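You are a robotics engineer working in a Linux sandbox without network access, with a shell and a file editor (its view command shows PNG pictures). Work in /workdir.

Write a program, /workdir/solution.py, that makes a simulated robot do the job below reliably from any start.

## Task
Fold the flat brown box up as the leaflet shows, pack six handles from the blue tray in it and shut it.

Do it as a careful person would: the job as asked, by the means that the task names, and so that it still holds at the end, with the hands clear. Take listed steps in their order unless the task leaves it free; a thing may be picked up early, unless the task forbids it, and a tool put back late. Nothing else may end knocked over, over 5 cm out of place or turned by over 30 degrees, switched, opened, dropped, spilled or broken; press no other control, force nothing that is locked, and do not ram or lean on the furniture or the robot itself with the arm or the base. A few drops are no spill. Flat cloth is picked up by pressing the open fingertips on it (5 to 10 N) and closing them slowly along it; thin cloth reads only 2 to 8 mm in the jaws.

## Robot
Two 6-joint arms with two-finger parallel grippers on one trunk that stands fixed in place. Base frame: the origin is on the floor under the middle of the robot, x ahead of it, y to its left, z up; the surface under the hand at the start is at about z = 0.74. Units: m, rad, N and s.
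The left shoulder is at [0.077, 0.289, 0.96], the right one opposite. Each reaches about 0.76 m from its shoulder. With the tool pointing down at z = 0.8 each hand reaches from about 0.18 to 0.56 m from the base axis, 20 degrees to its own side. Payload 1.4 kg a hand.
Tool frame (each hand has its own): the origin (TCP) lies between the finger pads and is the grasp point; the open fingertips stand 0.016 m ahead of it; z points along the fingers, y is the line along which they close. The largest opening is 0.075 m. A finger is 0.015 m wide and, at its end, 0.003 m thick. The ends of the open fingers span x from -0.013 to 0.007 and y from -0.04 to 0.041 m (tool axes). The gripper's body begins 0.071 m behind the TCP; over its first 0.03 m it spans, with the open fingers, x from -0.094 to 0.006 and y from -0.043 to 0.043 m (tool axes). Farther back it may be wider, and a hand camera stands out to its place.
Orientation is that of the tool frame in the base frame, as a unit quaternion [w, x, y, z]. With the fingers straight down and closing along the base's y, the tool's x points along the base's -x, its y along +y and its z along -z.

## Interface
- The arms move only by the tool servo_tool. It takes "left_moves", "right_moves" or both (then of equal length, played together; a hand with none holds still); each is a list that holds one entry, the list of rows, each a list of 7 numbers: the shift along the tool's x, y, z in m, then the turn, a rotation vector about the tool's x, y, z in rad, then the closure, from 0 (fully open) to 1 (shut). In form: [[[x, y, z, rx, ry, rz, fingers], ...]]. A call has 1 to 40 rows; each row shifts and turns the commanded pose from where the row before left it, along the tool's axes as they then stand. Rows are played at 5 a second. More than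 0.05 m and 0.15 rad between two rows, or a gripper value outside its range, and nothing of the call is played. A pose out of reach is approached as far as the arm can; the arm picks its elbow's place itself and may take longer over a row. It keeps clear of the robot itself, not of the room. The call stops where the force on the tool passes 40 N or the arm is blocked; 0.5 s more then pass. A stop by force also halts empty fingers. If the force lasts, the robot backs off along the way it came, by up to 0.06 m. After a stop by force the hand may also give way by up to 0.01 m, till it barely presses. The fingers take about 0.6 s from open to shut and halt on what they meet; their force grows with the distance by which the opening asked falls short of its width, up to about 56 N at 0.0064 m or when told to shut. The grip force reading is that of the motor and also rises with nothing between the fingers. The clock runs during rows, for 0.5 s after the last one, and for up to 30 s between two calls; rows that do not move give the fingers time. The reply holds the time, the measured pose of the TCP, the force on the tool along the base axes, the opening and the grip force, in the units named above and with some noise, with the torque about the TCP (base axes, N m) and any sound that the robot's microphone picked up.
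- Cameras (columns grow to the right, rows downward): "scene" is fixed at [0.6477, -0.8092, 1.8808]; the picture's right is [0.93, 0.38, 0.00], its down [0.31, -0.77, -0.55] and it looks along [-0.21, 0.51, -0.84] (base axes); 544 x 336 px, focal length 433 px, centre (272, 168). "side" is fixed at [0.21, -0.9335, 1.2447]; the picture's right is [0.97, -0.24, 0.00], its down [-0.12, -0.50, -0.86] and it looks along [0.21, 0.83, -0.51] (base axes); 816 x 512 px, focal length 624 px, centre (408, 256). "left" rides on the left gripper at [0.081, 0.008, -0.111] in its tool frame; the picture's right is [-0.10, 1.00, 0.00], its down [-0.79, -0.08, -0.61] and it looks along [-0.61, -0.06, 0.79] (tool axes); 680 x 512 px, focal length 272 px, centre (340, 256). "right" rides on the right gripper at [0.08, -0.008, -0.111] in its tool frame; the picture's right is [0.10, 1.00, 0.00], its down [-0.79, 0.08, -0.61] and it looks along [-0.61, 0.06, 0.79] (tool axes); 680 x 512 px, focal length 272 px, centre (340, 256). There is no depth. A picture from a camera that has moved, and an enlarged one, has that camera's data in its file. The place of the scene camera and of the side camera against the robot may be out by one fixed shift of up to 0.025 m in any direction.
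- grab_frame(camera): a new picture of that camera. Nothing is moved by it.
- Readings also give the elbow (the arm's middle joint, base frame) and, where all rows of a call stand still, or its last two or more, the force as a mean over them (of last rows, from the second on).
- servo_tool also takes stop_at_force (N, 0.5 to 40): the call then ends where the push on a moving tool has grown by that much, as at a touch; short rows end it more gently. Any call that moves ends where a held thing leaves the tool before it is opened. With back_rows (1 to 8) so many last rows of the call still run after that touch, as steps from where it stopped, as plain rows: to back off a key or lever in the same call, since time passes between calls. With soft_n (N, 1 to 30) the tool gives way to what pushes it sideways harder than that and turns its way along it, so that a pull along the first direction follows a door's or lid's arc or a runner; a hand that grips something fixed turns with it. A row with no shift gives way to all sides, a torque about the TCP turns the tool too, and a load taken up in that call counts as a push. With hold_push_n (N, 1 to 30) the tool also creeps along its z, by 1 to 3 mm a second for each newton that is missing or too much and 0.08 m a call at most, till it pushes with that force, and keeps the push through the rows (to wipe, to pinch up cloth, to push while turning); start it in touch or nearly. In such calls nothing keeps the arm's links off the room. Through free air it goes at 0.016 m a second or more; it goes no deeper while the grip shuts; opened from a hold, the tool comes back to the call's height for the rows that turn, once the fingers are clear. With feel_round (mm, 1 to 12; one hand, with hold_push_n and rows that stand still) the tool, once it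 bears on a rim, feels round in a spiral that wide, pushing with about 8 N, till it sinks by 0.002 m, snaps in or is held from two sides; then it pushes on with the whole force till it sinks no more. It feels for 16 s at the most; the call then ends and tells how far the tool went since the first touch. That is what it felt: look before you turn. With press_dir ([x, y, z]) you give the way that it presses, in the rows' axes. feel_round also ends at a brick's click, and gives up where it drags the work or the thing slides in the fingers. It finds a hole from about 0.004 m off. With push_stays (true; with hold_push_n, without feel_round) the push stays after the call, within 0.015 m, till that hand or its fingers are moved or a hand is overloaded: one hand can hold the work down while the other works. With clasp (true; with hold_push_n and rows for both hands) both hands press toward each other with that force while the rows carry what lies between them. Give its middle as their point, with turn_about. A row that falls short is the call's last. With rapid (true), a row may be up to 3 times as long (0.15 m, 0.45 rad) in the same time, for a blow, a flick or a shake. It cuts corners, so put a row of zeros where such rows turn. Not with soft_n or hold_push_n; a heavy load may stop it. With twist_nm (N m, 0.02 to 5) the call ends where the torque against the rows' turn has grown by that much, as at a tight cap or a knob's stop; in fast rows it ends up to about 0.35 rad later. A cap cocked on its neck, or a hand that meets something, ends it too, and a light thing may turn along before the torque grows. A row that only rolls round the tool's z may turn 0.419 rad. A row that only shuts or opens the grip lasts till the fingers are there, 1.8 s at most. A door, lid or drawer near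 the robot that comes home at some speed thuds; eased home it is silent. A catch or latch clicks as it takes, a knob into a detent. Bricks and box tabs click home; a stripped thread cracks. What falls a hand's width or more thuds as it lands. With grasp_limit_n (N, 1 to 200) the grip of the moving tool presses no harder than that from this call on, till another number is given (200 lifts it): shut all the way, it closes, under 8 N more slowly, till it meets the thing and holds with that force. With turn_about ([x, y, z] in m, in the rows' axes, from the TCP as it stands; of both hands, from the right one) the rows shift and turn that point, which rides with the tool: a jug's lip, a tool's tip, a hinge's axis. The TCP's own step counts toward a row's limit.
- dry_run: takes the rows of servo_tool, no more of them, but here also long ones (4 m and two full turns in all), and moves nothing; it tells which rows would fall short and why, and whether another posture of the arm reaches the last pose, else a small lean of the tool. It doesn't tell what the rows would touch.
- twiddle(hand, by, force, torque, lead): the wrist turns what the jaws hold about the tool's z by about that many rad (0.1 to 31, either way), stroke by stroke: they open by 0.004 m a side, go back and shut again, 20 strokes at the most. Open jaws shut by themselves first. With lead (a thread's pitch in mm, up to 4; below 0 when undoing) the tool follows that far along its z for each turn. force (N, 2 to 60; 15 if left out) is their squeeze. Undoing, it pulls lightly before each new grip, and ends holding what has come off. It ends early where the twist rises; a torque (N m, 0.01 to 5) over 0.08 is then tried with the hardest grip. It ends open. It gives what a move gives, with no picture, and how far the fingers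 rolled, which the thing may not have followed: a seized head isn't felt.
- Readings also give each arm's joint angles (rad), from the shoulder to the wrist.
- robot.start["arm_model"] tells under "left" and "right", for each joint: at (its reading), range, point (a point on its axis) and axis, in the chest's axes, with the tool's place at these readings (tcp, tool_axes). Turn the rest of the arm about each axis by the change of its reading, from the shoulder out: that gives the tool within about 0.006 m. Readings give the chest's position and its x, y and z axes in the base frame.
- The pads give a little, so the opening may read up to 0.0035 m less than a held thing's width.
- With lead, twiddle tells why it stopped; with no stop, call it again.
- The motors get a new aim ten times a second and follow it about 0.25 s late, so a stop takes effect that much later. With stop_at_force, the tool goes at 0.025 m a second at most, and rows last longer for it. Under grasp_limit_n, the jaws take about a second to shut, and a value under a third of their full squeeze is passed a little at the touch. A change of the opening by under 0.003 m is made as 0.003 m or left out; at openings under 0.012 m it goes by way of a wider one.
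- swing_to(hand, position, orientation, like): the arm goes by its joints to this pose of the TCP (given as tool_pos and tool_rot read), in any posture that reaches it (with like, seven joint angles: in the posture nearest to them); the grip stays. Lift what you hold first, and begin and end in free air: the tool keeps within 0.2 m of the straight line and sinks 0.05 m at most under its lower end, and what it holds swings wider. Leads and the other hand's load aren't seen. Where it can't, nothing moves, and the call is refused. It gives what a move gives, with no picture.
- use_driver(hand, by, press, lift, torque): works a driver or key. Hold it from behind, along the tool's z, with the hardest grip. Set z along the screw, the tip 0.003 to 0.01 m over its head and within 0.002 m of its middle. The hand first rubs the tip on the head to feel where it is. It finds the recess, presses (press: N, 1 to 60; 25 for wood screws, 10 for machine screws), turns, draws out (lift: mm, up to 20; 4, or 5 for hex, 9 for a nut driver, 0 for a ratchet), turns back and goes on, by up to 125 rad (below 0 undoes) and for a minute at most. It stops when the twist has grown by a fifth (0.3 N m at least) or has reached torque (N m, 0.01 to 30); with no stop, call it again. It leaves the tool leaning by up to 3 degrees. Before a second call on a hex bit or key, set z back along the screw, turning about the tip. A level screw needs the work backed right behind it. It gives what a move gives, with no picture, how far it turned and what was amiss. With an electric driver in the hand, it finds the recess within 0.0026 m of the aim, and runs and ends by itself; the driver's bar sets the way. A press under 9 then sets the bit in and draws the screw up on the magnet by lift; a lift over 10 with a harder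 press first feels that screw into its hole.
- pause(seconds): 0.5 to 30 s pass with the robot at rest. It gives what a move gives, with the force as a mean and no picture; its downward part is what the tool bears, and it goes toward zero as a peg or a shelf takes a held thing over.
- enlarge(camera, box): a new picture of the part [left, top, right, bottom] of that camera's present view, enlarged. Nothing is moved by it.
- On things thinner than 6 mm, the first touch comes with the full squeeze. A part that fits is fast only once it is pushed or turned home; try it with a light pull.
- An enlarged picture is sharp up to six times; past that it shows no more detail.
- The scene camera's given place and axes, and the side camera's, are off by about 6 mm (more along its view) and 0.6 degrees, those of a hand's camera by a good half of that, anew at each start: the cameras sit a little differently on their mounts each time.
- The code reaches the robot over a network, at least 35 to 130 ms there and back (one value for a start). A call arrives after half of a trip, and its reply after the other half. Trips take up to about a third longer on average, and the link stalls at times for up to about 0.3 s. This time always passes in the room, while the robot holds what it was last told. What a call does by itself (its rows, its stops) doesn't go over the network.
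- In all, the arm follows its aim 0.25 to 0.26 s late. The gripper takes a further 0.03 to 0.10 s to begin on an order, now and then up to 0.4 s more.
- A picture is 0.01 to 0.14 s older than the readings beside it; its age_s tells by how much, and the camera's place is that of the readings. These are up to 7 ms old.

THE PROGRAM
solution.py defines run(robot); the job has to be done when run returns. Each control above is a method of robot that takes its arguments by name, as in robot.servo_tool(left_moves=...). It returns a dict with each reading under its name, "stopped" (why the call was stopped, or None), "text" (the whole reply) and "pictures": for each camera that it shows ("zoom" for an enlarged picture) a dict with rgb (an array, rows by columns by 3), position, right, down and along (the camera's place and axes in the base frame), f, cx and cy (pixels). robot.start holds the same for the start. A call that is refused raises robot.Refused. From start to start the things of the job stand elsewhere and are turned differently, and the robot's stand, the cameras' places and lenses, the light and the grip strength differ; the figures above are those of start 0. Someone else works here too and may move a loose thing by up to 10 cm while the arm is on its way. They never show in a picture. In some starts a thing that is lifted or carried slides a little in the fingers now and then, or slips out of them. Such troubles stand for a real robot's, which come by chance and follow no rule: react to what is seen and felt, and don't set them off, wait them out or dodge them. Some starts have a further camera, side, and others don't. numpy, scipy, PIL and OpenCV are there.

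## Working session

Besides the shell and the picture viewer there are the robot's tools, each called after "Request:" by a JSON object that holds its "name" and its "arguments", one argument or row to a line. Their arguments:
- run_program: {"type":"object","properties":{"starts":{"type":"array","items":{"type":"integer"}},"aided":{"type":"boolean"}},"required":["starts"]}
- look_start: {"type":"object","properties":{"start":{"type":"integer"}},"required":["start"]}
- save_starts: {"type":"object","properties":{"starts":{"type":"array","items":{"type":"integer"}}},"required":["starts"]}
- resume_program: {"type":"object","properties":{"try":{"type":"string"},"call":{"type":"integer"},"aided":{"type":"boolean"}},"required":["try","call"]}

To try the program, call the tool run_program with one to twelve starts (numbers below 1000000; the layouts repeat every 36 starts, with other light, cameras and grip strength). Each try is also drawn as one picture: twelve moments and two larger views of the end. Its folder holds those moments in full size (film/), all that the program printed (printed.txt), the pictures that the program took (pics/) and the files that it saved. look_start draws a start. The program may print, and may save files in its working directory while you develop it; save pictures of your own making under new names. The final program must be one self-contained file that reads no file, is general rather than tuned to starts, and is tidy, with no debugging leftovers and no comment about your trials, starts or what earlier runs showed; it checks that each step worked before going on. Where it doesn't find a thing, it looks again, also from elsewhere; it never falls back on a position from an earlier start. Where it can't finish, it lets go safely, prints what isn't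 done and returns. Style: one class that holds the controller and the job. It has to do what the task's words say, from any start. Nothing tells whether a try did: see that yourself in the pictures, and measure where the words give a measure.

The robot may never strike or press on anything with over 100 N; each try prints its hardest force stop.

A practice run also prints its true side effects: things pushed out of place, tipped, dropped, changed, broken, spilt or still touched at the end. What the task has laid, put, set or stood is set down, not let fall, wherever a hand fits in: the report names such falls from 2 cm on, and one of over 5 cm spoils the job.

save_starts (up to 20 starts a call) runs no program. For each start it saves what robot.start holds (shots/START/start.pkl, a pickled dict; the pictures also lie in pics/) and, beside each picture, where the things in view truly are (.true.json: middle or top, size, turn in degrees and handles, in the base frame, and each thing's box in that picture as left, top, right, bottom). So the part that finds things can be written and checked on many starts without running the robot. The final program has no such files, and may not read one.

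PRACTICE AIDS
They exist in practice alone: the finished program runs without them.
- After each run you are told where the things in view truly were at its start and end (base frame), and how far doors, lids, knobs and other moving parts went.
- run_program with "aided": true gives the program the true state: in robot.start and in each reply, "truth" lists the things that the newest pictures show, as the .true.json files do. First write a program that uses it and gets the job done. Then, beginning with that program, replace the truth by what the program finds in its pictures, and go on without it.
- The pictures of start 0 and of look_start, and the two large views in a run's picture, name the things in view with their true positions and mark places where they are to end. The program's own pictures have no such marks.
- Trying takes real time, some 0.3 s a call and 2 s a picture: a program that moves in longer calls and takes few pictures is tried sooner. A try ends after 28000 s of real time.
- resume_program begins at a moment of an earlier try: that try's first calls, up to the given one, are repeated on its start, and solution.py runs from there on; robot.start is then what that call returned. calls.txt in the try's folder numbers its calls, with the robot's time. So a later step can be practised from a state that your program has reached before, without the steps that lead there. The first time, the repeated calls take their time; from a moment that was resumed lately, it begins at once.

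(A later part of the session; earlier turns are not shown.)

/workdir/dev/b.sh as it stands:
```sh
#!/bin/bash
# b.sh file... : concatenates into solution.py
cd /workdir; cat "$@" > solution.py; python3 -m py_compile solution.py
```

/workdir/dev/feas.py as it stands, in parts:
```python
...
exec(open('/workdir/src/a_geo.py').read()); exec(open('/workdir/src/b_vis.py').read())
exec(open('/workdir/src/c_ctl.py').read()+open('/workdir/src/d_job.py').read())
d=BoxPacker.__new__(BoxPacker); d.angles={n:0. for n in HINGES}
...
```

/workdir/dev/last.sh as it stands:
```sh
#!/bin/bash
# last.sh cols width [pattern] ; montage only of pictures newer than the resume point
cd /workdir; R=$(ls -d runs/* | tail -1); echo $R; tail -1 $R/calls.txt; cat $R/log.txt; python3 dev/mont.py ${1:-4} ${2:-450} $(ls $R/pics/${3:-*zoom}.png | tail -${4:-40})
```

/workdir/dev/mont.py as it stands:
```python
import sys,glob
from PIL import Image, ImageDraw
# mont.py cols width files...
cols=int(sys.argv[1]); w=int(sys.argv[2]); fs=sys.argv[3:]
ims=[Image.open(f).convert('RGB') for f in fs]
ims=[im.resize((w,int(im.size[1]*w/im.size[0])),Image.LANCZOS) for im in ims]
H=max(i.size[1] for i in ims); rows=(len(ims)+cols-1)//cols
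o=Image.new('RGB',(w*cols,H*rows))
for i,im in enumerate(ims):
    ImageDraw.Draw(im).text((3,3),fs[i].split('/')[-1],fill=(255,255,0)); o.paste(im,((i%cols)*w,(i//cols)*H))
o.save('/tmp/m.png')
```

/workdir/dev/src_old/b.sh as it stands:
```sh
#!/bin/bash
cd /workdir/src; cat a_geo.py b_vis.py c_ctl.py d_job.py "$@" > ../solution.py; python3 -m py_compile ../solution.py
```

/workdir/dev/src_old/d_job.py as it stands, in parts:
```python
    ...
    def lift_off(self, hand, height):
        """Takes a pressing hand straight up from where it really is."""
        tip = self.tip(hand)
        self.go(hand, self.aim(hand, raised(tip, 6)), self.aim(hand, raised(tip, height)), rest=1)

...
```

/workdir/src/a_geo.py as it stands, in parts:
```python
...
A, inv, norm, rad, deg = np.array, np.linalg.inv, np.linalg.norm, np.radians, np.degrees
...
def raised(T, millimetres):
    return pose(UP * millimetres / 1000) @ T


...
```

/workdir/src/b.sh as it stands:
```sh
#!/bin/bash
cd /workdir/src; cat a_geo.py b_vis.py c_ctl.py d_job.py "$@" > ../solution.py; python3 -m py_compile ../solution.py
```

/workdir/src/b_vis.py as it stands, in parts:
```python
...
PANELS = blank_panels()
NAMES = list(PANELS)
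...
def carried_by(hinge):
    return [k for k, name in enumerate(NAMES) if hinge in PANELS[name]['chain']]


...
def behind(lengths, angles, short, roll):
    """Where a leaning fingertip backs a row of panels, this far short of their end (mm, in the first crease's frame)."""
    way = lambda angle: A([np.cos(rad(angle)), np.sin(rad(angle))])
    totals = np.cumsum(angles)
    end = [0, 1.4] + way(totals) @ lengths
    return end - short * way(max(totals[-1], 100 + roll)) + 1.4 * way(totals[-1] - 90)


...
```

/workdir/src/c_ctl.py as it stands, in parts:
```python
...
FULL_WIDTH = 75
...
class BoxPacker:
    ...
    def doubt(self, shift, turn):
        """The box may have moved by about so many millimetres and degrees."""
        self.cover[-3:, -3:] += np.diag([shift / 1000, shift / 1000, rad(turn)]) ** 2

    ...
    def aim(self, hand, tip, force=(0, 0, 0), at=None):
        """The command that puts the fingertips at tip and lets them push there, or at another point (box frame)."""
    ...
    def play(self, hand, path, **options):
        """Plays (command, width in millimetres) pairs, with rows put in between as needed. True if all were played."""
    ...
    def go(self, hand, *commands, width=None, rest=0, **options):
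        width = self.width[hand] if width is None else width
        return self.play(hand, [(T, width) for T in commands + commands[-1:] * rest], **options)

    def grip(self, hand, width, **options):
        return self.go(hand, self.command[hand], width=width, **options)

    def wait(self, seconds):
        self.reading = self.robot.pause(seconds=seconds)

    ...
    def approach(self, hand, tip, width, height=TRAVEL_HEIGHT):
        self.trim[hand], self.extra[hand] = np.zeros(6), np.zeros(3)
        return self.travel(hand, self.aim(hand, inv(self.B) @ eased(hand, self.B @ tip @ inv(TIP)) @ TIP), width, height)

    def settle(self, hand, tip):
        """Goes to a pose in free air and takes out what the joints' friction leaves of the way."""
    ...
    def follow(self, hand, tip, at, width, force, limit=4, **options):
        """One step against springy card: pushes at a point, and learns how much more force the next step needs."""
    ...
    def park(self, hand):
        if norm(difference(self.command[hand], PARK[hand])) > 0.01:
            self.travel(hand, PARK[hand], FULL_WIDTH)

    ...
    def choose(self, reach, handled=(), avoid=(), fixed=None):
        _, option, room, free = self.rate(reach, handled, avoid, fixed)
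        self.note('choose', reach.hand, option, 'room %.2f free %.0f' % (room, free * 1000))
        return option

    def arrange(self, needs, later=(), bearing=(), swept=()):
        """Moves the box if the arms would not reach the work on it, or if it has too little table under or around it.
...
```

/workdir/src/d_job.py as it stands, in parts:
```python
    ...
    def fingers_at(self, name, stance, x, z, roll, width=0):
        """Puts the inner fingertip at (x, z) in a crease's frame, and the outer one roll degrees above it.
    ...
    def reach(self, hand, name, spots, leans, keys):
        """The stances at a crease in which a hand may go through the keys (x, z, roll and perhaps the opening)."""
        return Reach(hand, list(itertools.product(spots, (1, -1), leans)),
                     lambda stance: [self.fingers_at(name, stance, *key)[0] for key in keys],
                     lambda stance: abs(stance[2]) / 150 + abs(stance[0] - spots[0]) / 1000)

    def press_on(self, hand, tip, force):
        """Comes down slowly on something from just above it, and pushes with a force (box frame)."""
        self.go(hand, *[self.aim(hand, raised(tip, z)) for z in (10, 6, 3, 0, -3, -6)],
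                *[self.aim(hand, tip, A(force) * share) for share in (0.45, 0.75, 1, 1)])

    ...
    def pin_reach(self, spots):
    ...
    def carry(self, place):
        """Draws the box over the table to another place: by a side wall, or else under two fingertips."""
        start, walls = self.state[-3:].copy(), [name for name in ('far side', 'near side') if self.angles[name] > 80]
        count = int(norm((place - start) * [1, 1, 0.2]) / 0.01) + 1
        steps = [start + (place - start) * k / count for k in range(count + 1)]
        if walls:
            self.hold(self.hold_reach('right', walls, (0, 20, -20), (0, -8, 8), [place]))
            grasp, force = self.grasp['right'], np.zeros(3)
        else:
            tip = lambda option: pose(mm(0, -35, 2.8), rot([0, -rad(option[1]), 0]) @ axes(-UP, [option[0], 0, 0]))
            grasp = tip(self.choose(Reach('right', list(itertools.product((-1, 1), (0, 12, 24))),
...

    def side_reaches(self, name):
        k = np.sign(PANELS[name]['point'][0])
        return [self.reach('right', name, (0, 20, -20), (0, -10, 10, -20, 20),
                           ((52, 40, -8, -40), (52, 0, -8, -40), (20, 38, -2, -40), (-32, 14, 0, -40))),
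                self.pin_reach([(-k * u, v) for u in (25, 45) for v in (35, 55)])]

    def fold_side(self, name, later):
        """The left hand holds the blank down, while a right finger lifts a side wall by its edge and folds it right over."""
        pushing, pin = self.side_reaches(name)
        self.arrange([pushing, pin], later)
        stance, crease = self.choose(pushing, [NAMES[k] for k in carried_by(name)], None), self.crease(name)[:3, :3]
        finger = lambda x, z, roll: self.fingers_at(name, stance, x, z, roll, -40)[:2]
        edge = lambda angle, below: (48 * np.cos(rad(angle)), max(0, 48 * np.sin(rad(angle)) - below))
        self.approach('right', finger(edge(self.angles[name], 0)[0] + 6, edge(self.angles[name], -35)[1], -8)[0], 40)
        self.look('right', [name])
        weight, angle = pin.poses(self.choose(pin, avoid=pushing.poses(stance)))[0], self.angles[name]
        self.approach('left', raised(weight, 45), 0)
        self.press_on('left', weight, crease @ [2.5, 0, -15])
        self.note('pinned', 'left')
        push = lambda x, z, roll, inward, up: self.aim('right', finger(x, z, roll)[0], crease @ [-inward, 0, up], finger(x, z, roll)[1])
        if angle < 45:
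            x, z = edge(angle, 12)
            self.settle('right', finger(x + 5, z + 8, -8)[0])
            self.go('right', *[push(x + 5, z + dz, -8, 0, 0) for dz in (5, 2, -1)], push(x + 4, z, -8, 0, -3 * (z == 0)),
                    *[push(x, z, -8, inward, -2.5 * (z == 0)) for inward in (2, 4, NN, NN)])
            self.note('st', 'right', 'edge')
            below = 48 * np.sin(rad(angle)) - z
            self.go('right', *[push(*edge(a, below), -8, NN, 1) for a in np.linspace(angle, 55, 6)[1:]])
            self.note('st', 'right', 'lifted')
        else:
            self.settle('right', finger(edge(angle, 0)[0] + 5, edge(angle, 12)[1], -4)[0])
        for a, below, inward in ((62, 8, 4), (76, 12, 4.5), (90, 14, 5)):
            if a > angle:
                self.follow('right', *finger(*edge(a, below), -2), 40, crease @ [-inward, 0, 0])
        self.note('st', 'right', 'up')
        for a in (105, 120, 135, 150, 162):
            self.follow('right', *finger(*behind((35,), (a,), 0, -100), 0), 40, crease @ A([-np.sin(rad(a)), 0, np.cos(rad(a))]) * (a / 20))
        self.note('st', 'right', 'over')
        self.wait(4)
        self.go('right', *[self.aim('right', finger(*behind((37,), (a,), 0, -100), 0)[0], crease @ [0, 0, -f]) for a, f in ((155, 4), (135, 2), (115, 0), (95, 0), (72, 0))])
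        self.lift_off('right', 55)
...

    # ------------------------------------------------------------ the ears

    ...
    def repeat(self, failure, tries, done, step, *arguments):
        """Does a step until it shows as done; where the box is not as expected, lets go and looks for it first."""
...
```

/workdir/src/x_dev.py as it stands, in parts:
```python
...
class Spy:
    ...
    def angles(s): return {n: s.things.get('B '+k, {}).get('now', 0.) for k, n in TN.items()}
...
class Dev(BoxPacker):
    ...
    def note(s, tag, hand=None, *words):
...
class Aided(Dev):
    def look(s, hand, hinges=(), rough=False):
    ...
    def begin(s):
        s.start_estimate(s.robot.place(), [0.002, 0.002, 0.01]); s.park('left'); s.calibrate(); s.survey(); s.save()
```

Request:
{"name": "resume_program", "arguments": {
  "try": "058_start0",
  "call": 39,
  "aided": true
}}

```text
start 0: the program ran to its end; ended at 107 s after 26 calls; force stops 0; side effects: none; picture: runs/063_start0/film.png
truly, at the start (base frame, m): flat brown box middle [0.385, -0.231, 0.741], turned -180.0 degrees; handle middle [0.368, 0.07, 0.757], turned 73.0 degrees; flat brown box inside top [0.385, -0.233, 0.743], turned -180.0 degrees; handle middle [0.399, 0.135, 0.757], turned 63.0 degrees; handle middle [0.445, 0.034, 0.757], turned 62.0 degrees; handle middle [0.476, 0.099, 0.757], turned 70.0 degrees; handle middle [0.553, 0.063, 0.757], turned 59.0 degrees; handle middle [0.522, -0.002, 0.757], turned 69.0 degrees; flat brown box right front ear middle [0.274, -0.13, 0.741], turned to -0.0 degrees (shut 90.0, open 0.0); flat brown box front wall middle [0.384, -0.131, 0.741], turned to -0.0 degrees (shut 90.0, open 0.0); flat brown box wall top middle [0.384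, -0.103, 0.741], turned to -0.0 degrees (shut 90.0, open 0.0); flat brown box inner wall middle [0.384, -0.076, 0.741], turned to 0.0 degrees (shut 90.0, open 0.0); flat brown box right side middle [0.274, -0.232, 0.741], turned to 0.0 degrees (shut 90.0, open 0.0); blue tray middle [0.46, 0.066, 0.746], turned 65.0 degrees; flat brown box left front ear middle [0.495, -0.128, 0.741], turned to -0.0 degrees (shut 90.0, open 0.0); flat brown box right back ear middle [0.275, -0.332, 0.741], turned to 0.0 degrees (shut 90.0, open 0.0)
truly, at the end (base frame, m): flat brown box middle [0.384, -0.232, 0.741], turned -180.0 degrees; handle middle [0.368, 0.07, 0.757], turned 73.0 degrees; flat brown box inside top [0.384, -0.234, 0.743], turned -180.0 degrees; handle middle [0.399, 0.135, 0.757], turned 63.0 degrees; handle middle [0.445, 0.034, 0.757], turned 62.0 degrees; handle middle [0.476, 0.099, 0.757], turned 70.0 degrees; handle middle [0.553, 0.063, 0.757], turned 59.0 degrees; handle middle [0.522, -0.002, 0.757], turned 69.0 degrees; flat brown box left side middle [0.474, -0.232, 0.765], turned to 81.0 degrees (shut 90.0, open 0.0); flat brown box left back ear middle [0.475, -0.332, 0.765], turned to -0.8 degrees (shut 90.0, open 0.0); flat brown box left front ear middle [0.474, -0.129, 0.765], turned to -0.9 degrees (shut 90.0, open 0.0); flat brown box back wall middle [0.384, -0.333, 0.742], turned to 0.0 degrees (shut 90.0, open 0.0); flat brown box front wall middle [0.383, -0.131, 0.742], turned to 0.1 degrees (shut 90.0, open 0.0); flat brown box wall top middle [0.383, -0.104, 0.742], turned to -0.0 degrees (shut 90.0, open 0.0); flat brown box inner wall middle [0.383, -0.077, 0.742], turned to -0.0 degrees (shut 90.0, open 0.0); flat brown box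 right side middle [0.273, -0.233, 0.742], turned to 0.0 degrees (shut 90.0, open 0.0)
truly, parts that move: flat brown box right front ear turns from 90 (shut) to 0 (open) degrees: -0 at the start, -0 to 0.1 on the way, 0.1 at the end; flat brown box front wall turns from 90 (shut) to 0 (open) degrees: -0 at the start, -0 to 0.2 on the way, 0.1 at the end; flat brown box wall top turns from 90 (shut) to 0 (open) degrees: -0 at the start, -0 to -0 on the way, -0 at the end; flat brown box inner wall turns from 90 (shut) to 0 (open) degrees: 0 at the start, 0 to 0 on the way, -0 at the end; flat brown box right side turns from 90 (shut) to 0 (open) degrees: 0 at the start, 0 to 0 on the way, 0 at the end; flat brown box left front ear turns from 90 (shut) to 0 (open) degrees: -0 at the start, -7.8 to 0.1 on the way, -0.9 at the end; flat brown box right back ear turns from 90 (shut) to 0 (open) degrees: 0 at the start, 0 to 0 on the way, 0 at the end; flat brown box left side turns from 90 (shut) to 0 (open) degrees: 0 at the start, 0 to 138.1 on the way, 81 at the end
```

```bash
cd /workdir; bash dev/last.sh 4 450 | cut -c1-170
```

```text
runs/063_start0
65 106.9 s grab_frame
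   choose right (0, 1, 0) room 0.36 free 127
   choose left ((np.float64(-25.0), 55), (-18, 30), 90) room 0.64 free 11
pinned  l #43 [-25 57 3] F -2 -1 13  
st      r #47 edge [90 -1 4|129 -1 -2] F 4 -0 1 gap 39.7 g 3 box 384 -232 0 t0 fs=12
st      r #49 lifted [72 -1 34|111 -1 28] F 6 -1 0 gap 39.7 g 2 box 384 -232 0 t0 fs=54
follow  r #50 [-4.  0.  0.] [2. 1. 3.] [67 -1 33|107 -1 31] F 5 0 -1 gap 39.4 g 2 
follow  r #51 [-4.5  0.   0.6] [ 2.  1. -2.] [56 -1 38|95 -1 36] F 9 -1 0 gap 39.4 g 1 
follow  r #52 [-4.7  0.2 -0.2] [ 3.  1. -2.] [43 -1 38|83 -1 36] F 1 -1 3 gap 39.4 g 2 
st      r #53 up [43 -1 38|83 -1 36] F 1 -1 3 gap 39.4 g 2 box 384 -232 0 t0 fs=91
follow  r #54 [-4.3  0.5 -2.5] [6. 1. 1.] [33 -1 36|72 -1 35] F 4 -1 3 gap 39.4 g 1 
follow  r #55 [-4.1  0.5 -4.3] [13.  1.  5.] [18 -1 29|57 -1 27] F 4 -0 3 gap 39.4 g 2 
follow  r #56 [-3.2  0.5 -5.3] [6. 2. 1.] [17 -1 27|57 -2 26] F 3 -1 6 gap 39.4 g 1 
follow  r #57 [-2.   0.6 -7.3] [-1.  1. -3.] [18 -1 23|58 -1 23] F 3 -1 8 gap 39.4 g 1 
follow  r #58 [-0.9  0.8 -9.3] [-8.  1. -5.] [22 -1 18|61 -1 19] F 1 -0 9 gap 39.4 g 1 
st      r #59 over [22 -1 18|61 -1 19] F 1 -0 9 gap 39.4 g 1 box 384 -232 0 t0 fs=138 ffe=-8 fbe=-8
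off     r #65 far side [59 1 91|98 1 90] F 0 0 -2 gap 39.2 g 0 box 384 -232 0 t0 fs=81 ffe=-1 fbe=-1
-- ck 65 real 54
```

View /tmp/m.png

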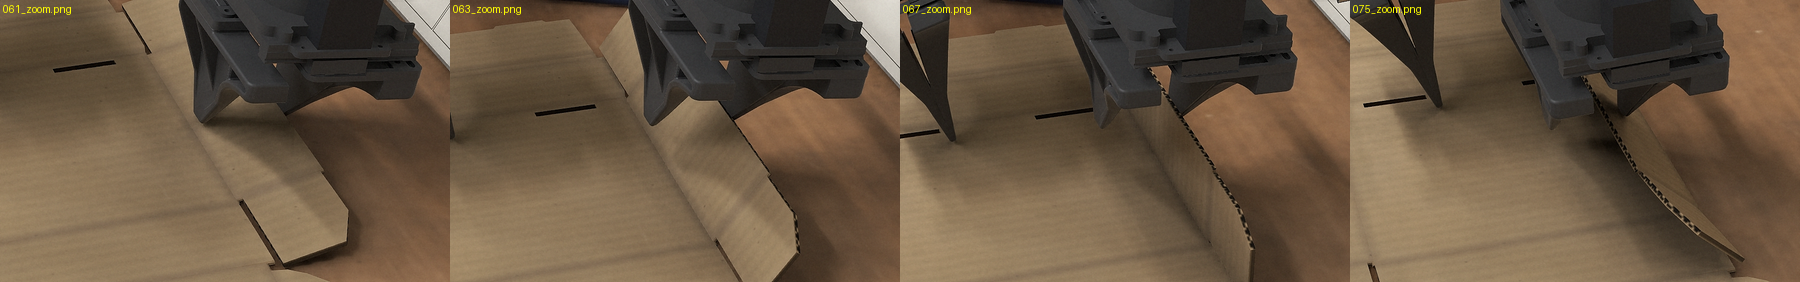

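```bash
cd /workdir; python3 - <<'E'
p='src/d_job.py'; s=open(p).read()
a=s.index("    def side_reaches(self, name):"); b=s.index("    # ------------------------------------------------------------ the ears")
s=s[:a]+'''    def side_reaches(self, name):
        k = np.sign(PANELS[name]['point'][0])
        return [self.reach('right', name, (0, 20, -20), (0, -10, 10, -20, 20),
                           ((-20, 40, -2, 75), (-20, 3, 26, 66), (52, 0, -8, -40), (20, 38, -2, -40), (-32, 14, 0, -40))),
                self.pin_reach([(-k * u, v) for u in (25, 45) for v in (35, 55)])]

    def nip_side(self, name, stance):
        """One finger stands on the base, the other one grips the flat wall's edge, and a roll of the hand bends it up."""
        def press(width, roll, force=19.5):
            tip, at, _ = self.fingers_at(name, stance, -20, 2.8, roll, width)
            return self.aim('right', tip, self.crease(name)[:3, :3] @ [-force / 14, 0, -force], at + (tip[:3, 3] - at) * 0.8 * (roll < 0))

        hover = lambda z: self.fingers_at(name, stance, -20, z, -2.2, FULL_WIDTH)[0]
        self.grip('right', FULL_WIDTH)
        self.settle('right', hover(10))
        self.go('right', *[self.aim('right', hover(z)) for z in (6, 3, 0, -3, -5)], *[press(FULL_WIDTH, -2.2, force) for force in (7, 13, 19.5)], rest=1)
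        self.note('planted', 'right', name)
        self.go('right', press(68, -2.2), width=SQW, rest=1, grasp_limit_n=SQ)
        self.note('shut', 'right', name)
        self.play('right', [(press(68 - roll / 8, roll), SQW) for roll in ROLLS] + [(press(70, roll, force), 70) for roll, force in ((ROLLS[-1] - 3, 17), (14, 12), (6, 6))])
        self.go('right', self.aim('right', hover(25)))

    def fold_side(self, name, later):
        """The left hand holds the blank down, while a right finger lifts a side wall by its edge and folds it right over."""
        pushing, pin = self.side_reaches(name)
        self.arrange([pushing, pin], later, [(np.sign(PANELS[name]['point'][0]) * 137, v) for v in (-20, 20)])
        stance, crease = self.choose(pushing, [NAMES[k] for k in carried_by(name)], None), self.crease(name)[:3, :3]
        finger = lambda x, z, roll: self.fingers_at(name, stance, x, z, roll, -40)[:2]
        edge = lambda angle, below: (48 * np.cos(rad(angle)), max(0, 48 * np.sin(rad(angle)) - below))
        self.approach('right', self.fingers_at(name, stance, -20, edge(self.angles[name], -30)[1], -2, FULL_WIDTH)[0], FULL_WIDTH)
        self.look('right', [name])
        weight = pin.poses(self.choose(pin, avoid=pushing.poses(stance)))[0]
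        self.approach('left', raised(weight, 45), 0)
        self.press_on('left', weight, crease @ [2.5, 0, -15])
        self.note('pinned', 'left')
        for _ in range(4):
            if self.angles[name] < 7:
                self.nip_side(name, stance)
                self.look('right', [name])
                self.note('off', 'right', 'nipped')
        angle = self.angles[name]
        push = lambda x, z, roll, inward, up: self.aim('right', finger(x, z, roll)[0], crease @ [-inward, 0, up], finger(x, z, roll)[1])
        self.go('right', push(edge(angle, 0)[0] + 6, edge(angle, -15)[1], -8, 0, 0), width=40)
        if angle < 45:
            x, z = edge(angle, 12)
            self.settle('right', finger(x + 5, z + 8, -8)[0])
            self.go('right', *[push(x + 5, z + dz, -8, 0, 0) for dz in (5, 2, -1)], push(x + 4, z, -8, 0, -3 * (z == 0)),
                    *[push(x, z, -8, inward, -2.5 * (z == 0)) for inward in (2, 4, 5.5, 5.5)],
                    *[push(*edge(a, 48 * np.sin(rad(angle)) - z), -8, 5.5, 1) for a in np.linspace(angle, 55, 6)[1:]])
            self.note('st', 'right', 'lifted')
        else:
            self.settle('right', finger(edge(angle, 0)[0] + 5, edge(angle, 12)[1], -4)[0])
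        for a, below, inward in ((62, 8, 4), (76, 11, 4.5), (90, 12, 5)):
            if a > angle:
                self.follow('right', *finger(*edge(a, below), -2), 40, crease @ [-inward, 0, 0])
        for a, force in ((105, 4.8), (120, 5.5), (133, 7), (143, 9.5), (148, 12)):
            self.follow('right', *finger(*behind((37,), (a,), 0, -100), 0), 40, crease @ A([-np.sin(rad(a)), 0, np.cos(rad(a))]) * force, 3)
        self.note('st', 'right', 'over')
        self.wait(3)
        self.go('right', *[self.aim('right', finger(*behind((39,), (a,), 0, -100), 0)[0], crease @ [0, 0, -f]) for a, f in ((140, 4), (130, 2), (115, 0), (95, 0), (72, 0))])
        self.lift_off('right', 55)
        self.lift_off('left', 60)
        self.park('left')
        self.doubt(4, 2)
        self.look('right', [name])
        self.note('off', 'right', name)

'''+s[b:]
open(p,'w').write(s)
E
cat > src/e6.py <<'E'
SQ, SQW, ROLLS = 17, 60, (5, 12, 19, 25, 29)
@guard
def run(robot):
    d = Aided(robot); d.shots = ('st',); d.quiet = ('follow', 'choose'); d.size = 0.25
    if not d.resumed: d.begin()
    for k in ('far side', 'near side'): d.repeat('x', 2, lambda: d.angles[k] > 79, d.fold_side, k, [])
E
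bash src/b.sh x_dev.py e6.py; sed -i 's/cv2.imwrite(.map_%d.png. % s.robot.n, np.clip(128 + s.free\[::-1, ::-1\] \* 3000, 0, 255) \* (s.free\[::-1, ::-1\] > 0))/cv2.imwrite("map_%d.png" % s.robot.n, np.uint8(np.clip(128 + s.free[::-1, ::-1] * 3000, 0, 255) * (s.free[::-1, ::-1] > 0)))/' src/x_dev.py; bash src/b.sh x_dev.py e6.py
```

```text
(no output)
```

Request:
{"name": "run_program", "arguments": {
  "starts": [0,2,3,7],
  "aided": true
}}

```text
start 0: the program ran to its end; ended at 247 s after 174 calls; force stops 0; side effects: none; picture: runs/064_start0/film.png
truly, at the start (base frame, m): flat brown box middle [0.385, -0.231, 0.741], turned -180.0 degrees; handle middle [0.368, 0.07, 0.757], turned 73.0 degrees; flat brown box inside top [0.385, -0.233, 0.743], turned -180.0 degrees; handle middle [0.399, 0.135, 0.757], turned 63.0 degrees; handle middle [0.445, 0.034, 0.757], turned 62.0 degrees; handle middle [0.476, 0.099, 0.757], turned 70.0 degrees; handle middle [0.553, 0.063, 0.757], turned 59.0 degrees; handle middle [0.522, -0.002, 0.757], turned 69.0 degrees; flat brown box right front ear middle [0.274, -0.13, 0.741], turned to -0.0 degrees (shut 90.0, open 0.0); flat brown box front wall middle [0.384, -0.131, 0.741], turned to -0.0 degrees (shut 90.0, open 0.0); flat brown box wall top middle [0.384, -0.103, 0.741], turned to -0.0 degrees (shut 90.0, open 0.0); flat brown box inner wall middle [0.384, -0.076, 0.741], turned to 0.0 degrees (shut 90.0, open 0.0); flat brown box right side middle [0.274, -0.232, 0.741], turned to 0.0 degrees (shut 90.0, open 0.0); blue tray middle [0.46, 0.066, 0.746], turned 65.0 degrees; flat brown box left front ear middle [0.495, -0.128, 0.741], turned to -0.0 degrees (shut 90.0, open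 0.0); flat brown box right back ear middle [0.275, -0.332, 0.741], turned to 0.0 degrees (shut 90.0, open 0.0)
truly, at the end (base frame, m): flat brown box middle [0.393, -0.237, 0.742], turned 178.0 degrees; handle middle [0.368, 0.07, 0.757], turned 73.0 degrees; flat brown box inside top [0.393, -0.239, 0.743], turned 178.0 degrees; handle middle [0.399, 0.135, 0.757], turned 63.0 degrees; handle middle [0.445, 0.034, 0.757], turned 62.0 degrees; handle middle [0.476, 0.099, 0.757], turned 70.0 degrees; handle middle [0.553, 0.063, 0.757], turned 59.0 degrees; handle middle [0.522, -0.002, 0.757], turned 69.0 degrees; flat brown box right side middle [0.283, -0.234, 0.746], turned to 9.9 degrees (shut 90.0, open 0.0); flat brown box right back ear middle [0.28, -0.335, 0.746], turned to 0.1 degrees (shut 90.0, open 0.0); flat brown box right front ear middle [0.286, -0.132, 0.746], turned to -0.0 degrees (shut 90.0, open 0.0); flat brown box back wall middle [0.39, -0.338, 0.742], turned to -0.0 degrees (shut 90.0, open 0.0); flat brown box front wall middle [0.396, -0.137, 0.742], turned to 0.3 degrees (shut 90.0, open 0.0); flat brown box left side middle [0.483, -0.24, 0.765], turned to 80.3 degrees (shut 90.0, open 0.0); flat brown box wall top middle [0.396, -0.109, 0.742], turned to 0.0 degrees (shut 90.0, open 0.0); flat brown box inner wall middle [0.397, -0.082, 0.742], turned to 0.0 degrees (shut 90.0, open 0.0)
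truly, parts that move: flat brown box right front ear turns from 90 (shut) to 0 (open) degrees: -0 at the start, -0 to 0.1 on the way, -0 at the end; flat brown box front wall turns from 90 (shut) to 0 (open) degrees: -0 at the start, -0 to 0.4 on the way, 0.3 at the end; flat brown box wall top turns from 90 (shut) to 0 (open) degrees: -0 at the start, -0 to -0 on the way, 0 at the end; flat brown box inner wall turns from 90 (shut) to 0 (open) degrees: 0 at the start, 0 to 0 on the way, 0 at the end; flat brown box right side turns from 90 (shut) to 0 (open) degrees: 0 at the start, 0 to 29.3 on the way, 9.9 at the end; flat brown box left front ear turns from 90 (shut) to 0 (open) degrees: -0 at the start, -10.6 to 0.4 on the way, -0.7 at the end; flat brown box right back ear turns from 90 (shut) to 0 (open) degrees: 0 at the start, 0 to 0.3 on the way, 0.1 at the end; flat brown box left side turns from 90 (shut) to 0 (open) degrees: 0 at the start, -0.2 to 139.6 on the way, 80.3 at the end

start 2: the program ran to its end; ended at 176 s after 98 calls; force stops 2, the hardest at 40 N; side effects: none; picture: runs/064_start2/film.png
truly, at the start (base frame, m): flat brown box middle [0.499, -0.175, 0.741], turned 167.0 degrees; handle middle [0.565, 0.17, 0.757], turned -66.0 degrees; flat brown box inside top [0.498, -0.177, 0.743], turned 167.0 degrees; handle middle [0.423, 0.053, 0.757], turned -80.0 degrees; handle middle [0.586, 0.101, 0.757], turned -76.0 degrees; handle middle [0.504, 0.077, 0.757], turned -69.0 degrees; handle middle [0.484, 0.146, 0.757], turned -77.0 degrees; handle middle [0.402, 0.122, 0.757], turned -70.0 degrees; flat brown box right side middle [0.391, -0.151, 0.741], turned to 0.0 degrees (shut 90.0, open 0.0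); flat brown box right back ear middle [0.369, -0.249, 0.741], turned to 0.0 degrees (shut 90.0, open 0.0); flat brown box right front ear middle [0.413, -0.051, 0.741], turned to -0.0 degrees (shut 90.0, open 0.0); flat brown box back wall middle [0.477, -0.274, 0.741], turned to -0.0 degrees (shut 90.0, open 0.0); flat brown box right lid wing middle [0.358, -0.348, 0.741], turned to 0.0 degrees (shut 90.0, open 0.0); flat brown box front wall middle [0.52, -0.077, 0.741], turned to -0.0 degrees (shut 90.0, open 0.0); flat brown box lid middle [0.456, -0.367, 0.741], turned to 0.0 degrees (shut 90.0, open 0.0); flat brown box wall top middle [0.526, -0.05, 0.741], turned to -0.0 degrees (shut 90.0, open 0.0)
truly, at the end (base frame, m): flat brown box middle [0.503, -0.178, 0.741], turned 169.0 degrees; handle middle [0.565, 0.17, 0.757], turned -66.0 degrees; flat brown box inside top [0.503, -0.179, 0.743], turned 169.0 degrees; handle middle [0.423, 0.053, 0.757], turned -80.0 degrees; handle middle [0.586, 0.101, 0.757], turned -76.0 degrees; handle middle [0.504, 0.077, 0.757], turned -69.0 degrees; handle middle [0.484, 0.146, 0.757], turned -77.0 degrees; handle middle [0.402, 0.122, 0.757], turned -70.0 degrees; flat brown box left side middle [0.611, -0.199, 0.745], turned to 7.2 degrees (shut 90.0, open 0.0); flat brown box left back ear middle [0.592, -0.298, 0.745], turned to 0.9 degrees (shut 90.0, open 0.0); flat brown box back wall middle [0.483, -0.277, 0.742], turned to 0.0 degrees (shut 90.0, open 0.0); flat brown box left front ear middle [0.631, -0.099, 0.745], turned to 0.2 degrees (shut 90.0, open 0.0); flat brown box front wall middle [0.523, -0.079, 0.742], turned to 0.0 degrees (shut 90.0, open 0.0); flat brown box wall top middle [0.528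, -0.052, 0.742], turned to -0.0 degrees (shut 90.0, open 0.0); flat brown box left lid wing middle [0.563, -0.393, 0.742], turned to 0.0 degrees (shut 90.0, open 0.0); flat brown box right side middle [0.394, -0.156, 0.742], turned to 0.0 degrees (shut 90.0, open 0.0)
truly, parts that move: flat brown box right side turns from 90 (shut) to 0 (open) degrees: 0 at the start, 0 to 0 on the way, 0 at the end; flat brown box right back ear turns from 90 (shut) to 0 (open) degrees: 0 at the start, 0 to 0.1 on the way, 0.1 at the end; flat brown box right front ear turns from 90 (shut) to 0 (open) degrees: -0 at the start, -0 to -0 on the way, 0 at the end; flat brown box back wall turns from 90 (shut) to 0 (open) degrees: -0 at the start, -0 to 0.1 on the way, 0 at the end; flat brown box right lid wing turns from 90 (shut) to 0 (open) degrees: 0 at the start, 0 to 0 on the way, 0 at the end; flat brown box front wall turns from 90 (shut) to 0 (open) degrees: -0 at the start, -0 to -0 on the way, 0 at the end; flat brown box lid turns from 90 (shut) to 0 (open) degrees: 0 at the start, 0 to 0 on the way, -0 at the end; flat brown box wall top turns from 90 (shut) to 0 (open) degrees: -0 at the start, -0 to -0 on the way, -0 at the end

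start 3: the program ran to its end; ended at 330 s after 207 calls; force stops 0; side effects: none; picture: runs/064_start3/film.png
truly, at the start (base frame, m): flat brown box middle [0.418, -0.295, 0.741], turned -180.0 degrees; handle middle [0.489, 0.003, 0.757], turned -160.0 degrees; flat brown box inside top [0.418, -0.297, 0.743], turned -180.0 degrees; handle middle [0.419, -0.013, 0.757], turned -170.0 degrees; handle middle [0.383, 0.153, 0.757], turned -174.0 degrees; handle middle [0.401, 0.07, 0.757], turned -163.0 degrees; handle middle [0.471, 0.086, 0.757], turned -171.0 degrees; handle middle [0.453, 0.169, 0.757], turned -164.0 degrees; flat brown box right front ear middle [0.307, -0.193, 0.741], turned to -0.0 degrees (shut 90.0, open 0.0); flat brown box front wall middle [0.418, -0.194, 0.741], turned to -0.0 degrees (shut 90.0, open 0.0); flat brown box wall top middle [0.417, -0.167, 0.741], turned to -0.0 degrees (shut 90.0, open 0.0); flat brown box right side middle [0.308, -0.296, 0.741], turned to 0.0 degrees (shut 90.0, open 0.0); flat brown box inner wall middle [0.417, -0.14, 0.741], turned to 0.0 degrees (shut 90.0, open 0.0); flat brown box right back ear middle [0.308, -0.396, 0.741], turned to 0.0 degrees (shut 90.0, open 0.0); flat brown box left front ear middle [0.528, -0.192, 0.741], turned to -0.0 degrees (shut 90.0, open 0.0); flat brown box back wall middle [0.419, -0.396, 0.741], turned to -0.0 degrees (shut 90.0, open 0.0)
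truly, at the end (base frame, m): flat brown box middle [0.5, -0.26, 0.742], turned -177.0 degrees; handle middle [0.489, 0.003, 0.757], turned -160.0 degrees; flat brown box inside top [0.5, -0.262, 0.743], turned -177.0 degrees; handle middle [0.419, -0.013, 0.757], turned -170.0 degrees; handle middle [0.383, 0.153, 0.757], turned -174.0 degrees; handle middle [0.401, 0.07, 0.757], turned -163.0 degrees; handle middle [0.471, 0.086, 0.757], turned -171.0 degrees; handle middle [0.453, 0.169, 0.757], turned -164.0 degrees; flat brown box left side middle [0.595, -0.256, 0.764], turned to 70.0 degrees (shut 90.0, open 0.0); flat brown box right side middle [0.391, -0.265, 0.748], turned to 16.2 degrees (shut 90.0, open 0.0); flat brown box back wall middle [0.505, -0.361, 0.742], turned to -0.0 degrees (shut 90.0, open 0.0); flat brown box front wall middle [0.495, -0.159, 0.742], turned to 0.0 degrees (shut 90.0, open 0.0); flat brown box left back ear middle [0.603, -0.355, 0.763], turned to -8.3 degrees (shut 90.0, open 0.0); flat brown box left front ear middle [0.594, -0.153, 0.763], turned to -7.8 degrees (shut 90.0, open 0.0); flat brown box wall top middle [0.494, -0.132, 0.741], turned to 0.0 degrees (shut 90.0, open 0.0); flat brown box right back ear middle [0.395, -0.365, 0.748], turned to 0.1 degrees (shut 90.0, open 0.0)
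truly, parts that move: flat brown box right front ear turns from 90 (shut) to 0 (open) degrees: -0 at the start, -0 to 0.6 on the way, 0.5 at the end; flat brown box front wall turns from 90 (shut) to 0 (open) degrees: -0 at the start, -0 to 0.8 on the way, 0 at the end; flat brown box wall top turns from 90 (shut) to 0 (open) degrees: -0 at the start, -0 to -0 on the way, 0 at the end; flat brown box right side turns from 90 (shut) to 0 (open) degrees: 0 at the start, 0 to 36.5 on the way, 16.2 at the end; flat brown box inner wall turns from 90 (shut) to 0 (open) degrees: 0 at the start, 0 to 0 on the way, -0 at the end; flat brown box right back ear turns from 90 (shut) to 0 (open) degrees: 0 at the start, 0 to 0.2 on the way, 0.1 at the end; flat brown box left front ear turns from 90 (shut) to 0 (open) degrees: -0 at the start, -23.8 to -0 on the way, -7.8 at the end; flat brown box back wall turns from 90 (shut) to 0 (open) degrees: -0 at the start, -0.1 to 0.2 on the way, -0 at the end

start 7: the program ran to its end; ended at 249 s after 159 calls; force stops 1, the hardest at 59 N; side effects: none; picture: runs/064_start7/film.png
truly, at the start (base frame, m): flat brown box middle [0.405, -0.168, 0.741], turned -167.0 degrees; handle middle [0.383, 0.147, 0.757], turned 82.0 degrees; flat brown box inside top [0.405, -0.169, 0.743], turned -167.0 degrees; handle middle [0.552, 0.128, 0.757], turned 78.0 degrees; handle middle [0.468, 0.137, 0.757], turned 89.0 degrees; handle middle [0.544, 0.056, 0.757], turned 88.0 degrees; handle middle [0.459, 0.066, 0.757], turned 81.0 degrees; handle middle [0.375, 0.076, 0.757], turned 92.0 degrees; flat brown box right front ear middle [0.274, -0.092, 0.741], turned to -0.0 degrees (shut 90.0, open 0.0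); flat brown box right side middle [0.297, -0.192, 0.741], turned to -0.0 degrees (shut 90.0, open 0.0); flat brown box front wall middle [0.382, -0.069, 0.741], turned to -0.0 degrees (shut 90.0, open 0.0); blue tray middle [0.463, 0.102, 0.746], turned 84.0 degrees; flat brown box wall top middle [0.376, -0.043, 0.741], turned to -0.0 degrees (shut 90.0, open 0.0); flat brown box inner wall middle [0.37, -0.016, 0.741], turned to 0.0 degrees (shut 90.0, open 0.0); flat brown box right back ear middle [0.319, -0.29, 0.741], turned to 0.0 degrees (shut 90.0, open 0.0); flat brown box back wall middle [0.427, -0.266, 0.741], turned to -0.0 degrees (shut 90.0, open 0.0)
truly, at the end (base frame, m): flat brown box middle [0.481, -0.165, 0.742], turned 176.0 degrees; handle middle [0.383, 0.147, 0.757], turned 82.0 degrees; flat brown box inside top [0.481, -0.167, 0.743], turned 176.0 degrees; handle middle [0.552, 0.128, 0.757], turned 78.0 degrees; handle middle [0.468, 0.137, 0.757], turned 89.0 degrees; handle middle [0.544, 0.056, 0.757], turned 88.0 degrees; handle middle [0.459, 0.066, 0.757], turned 81.0 degrees; handle middle [0.375, 0.076, 0.757], turned 92.0 degrees; flat brown box front wall middle [0.489, -0.064, 0.742], turned to 0.7 degrees (shut 90.0, open 0.0); flat brown box wall top middle [0.491, -0.037, 0.742], turned to -0.0 degrees (shut 90.0, open 0.0); flat brown box right front ear middle [0.38, -0.055, 0.748], turned to 0.0 degrees (shut 90.0, open 0.0); flat brown box inner wall middle [0.493, -0.01, 0.742], turned to -0.0 degrees (shut 90.0, open 0.0); flat brown box right side middle [0.372, -0.157, 0.748], turned to 15.3 degrees (shut 90.0, open 0.0); flat brown box left front ear middle [0.587, -0.07, 0.763], turned to -7.0 degrees (shut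 90.0, open 0.0); flat brown box left side middle [0.576, -0.172, 0.764], turned to 69.0 degrees (shut 90.0, open 0.0); flat brown box back wall middle [0.474, -0.265, 0.742], turned to 0.0 degrees (shut 90.0, open 0.0)
truly, parts that move: flat brown box right front ear turns from 90 (shut) to 0 (open) degrees: -0 at the start, -0 to 0.1 on the way, 0 at the end; flat brown box right side turns from 90 (shut) to 0 (open) degrees: -0 at the start, -0 to 40 on the way, 15.3 at the end; flat brown box front wall turns from 90 (shut) to 0 (open) degrees: -0 at the start, -0 to 1.2 on the way, 0.7 at the end; flat brown box wall top turns from 90 (shut) to 0 (open) degrees: -0 at the start, -0 to -0 on the way, -0 at the end; flat brown box inner wall turns from 90 (shut) to 0 (open) degrees: 0 at the start, 0 to 0 on the way, -0 at the end; flat brown box right back ear turns from 90 (shut) to 0 (open) degrees: 0 at the start, 0 to 0.1 on the way, 0.1 at the end; flat brown box back wall turns from 90 (shut) to 0 (open) degrees: -0 at the start, -0 to -0 on the way, 0 at the end; flat brown box left front ear turns from 90 (shut) to 0 (open) degrees: -0 at the start, -20.2 to -0 on the way, -7 at the end
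```

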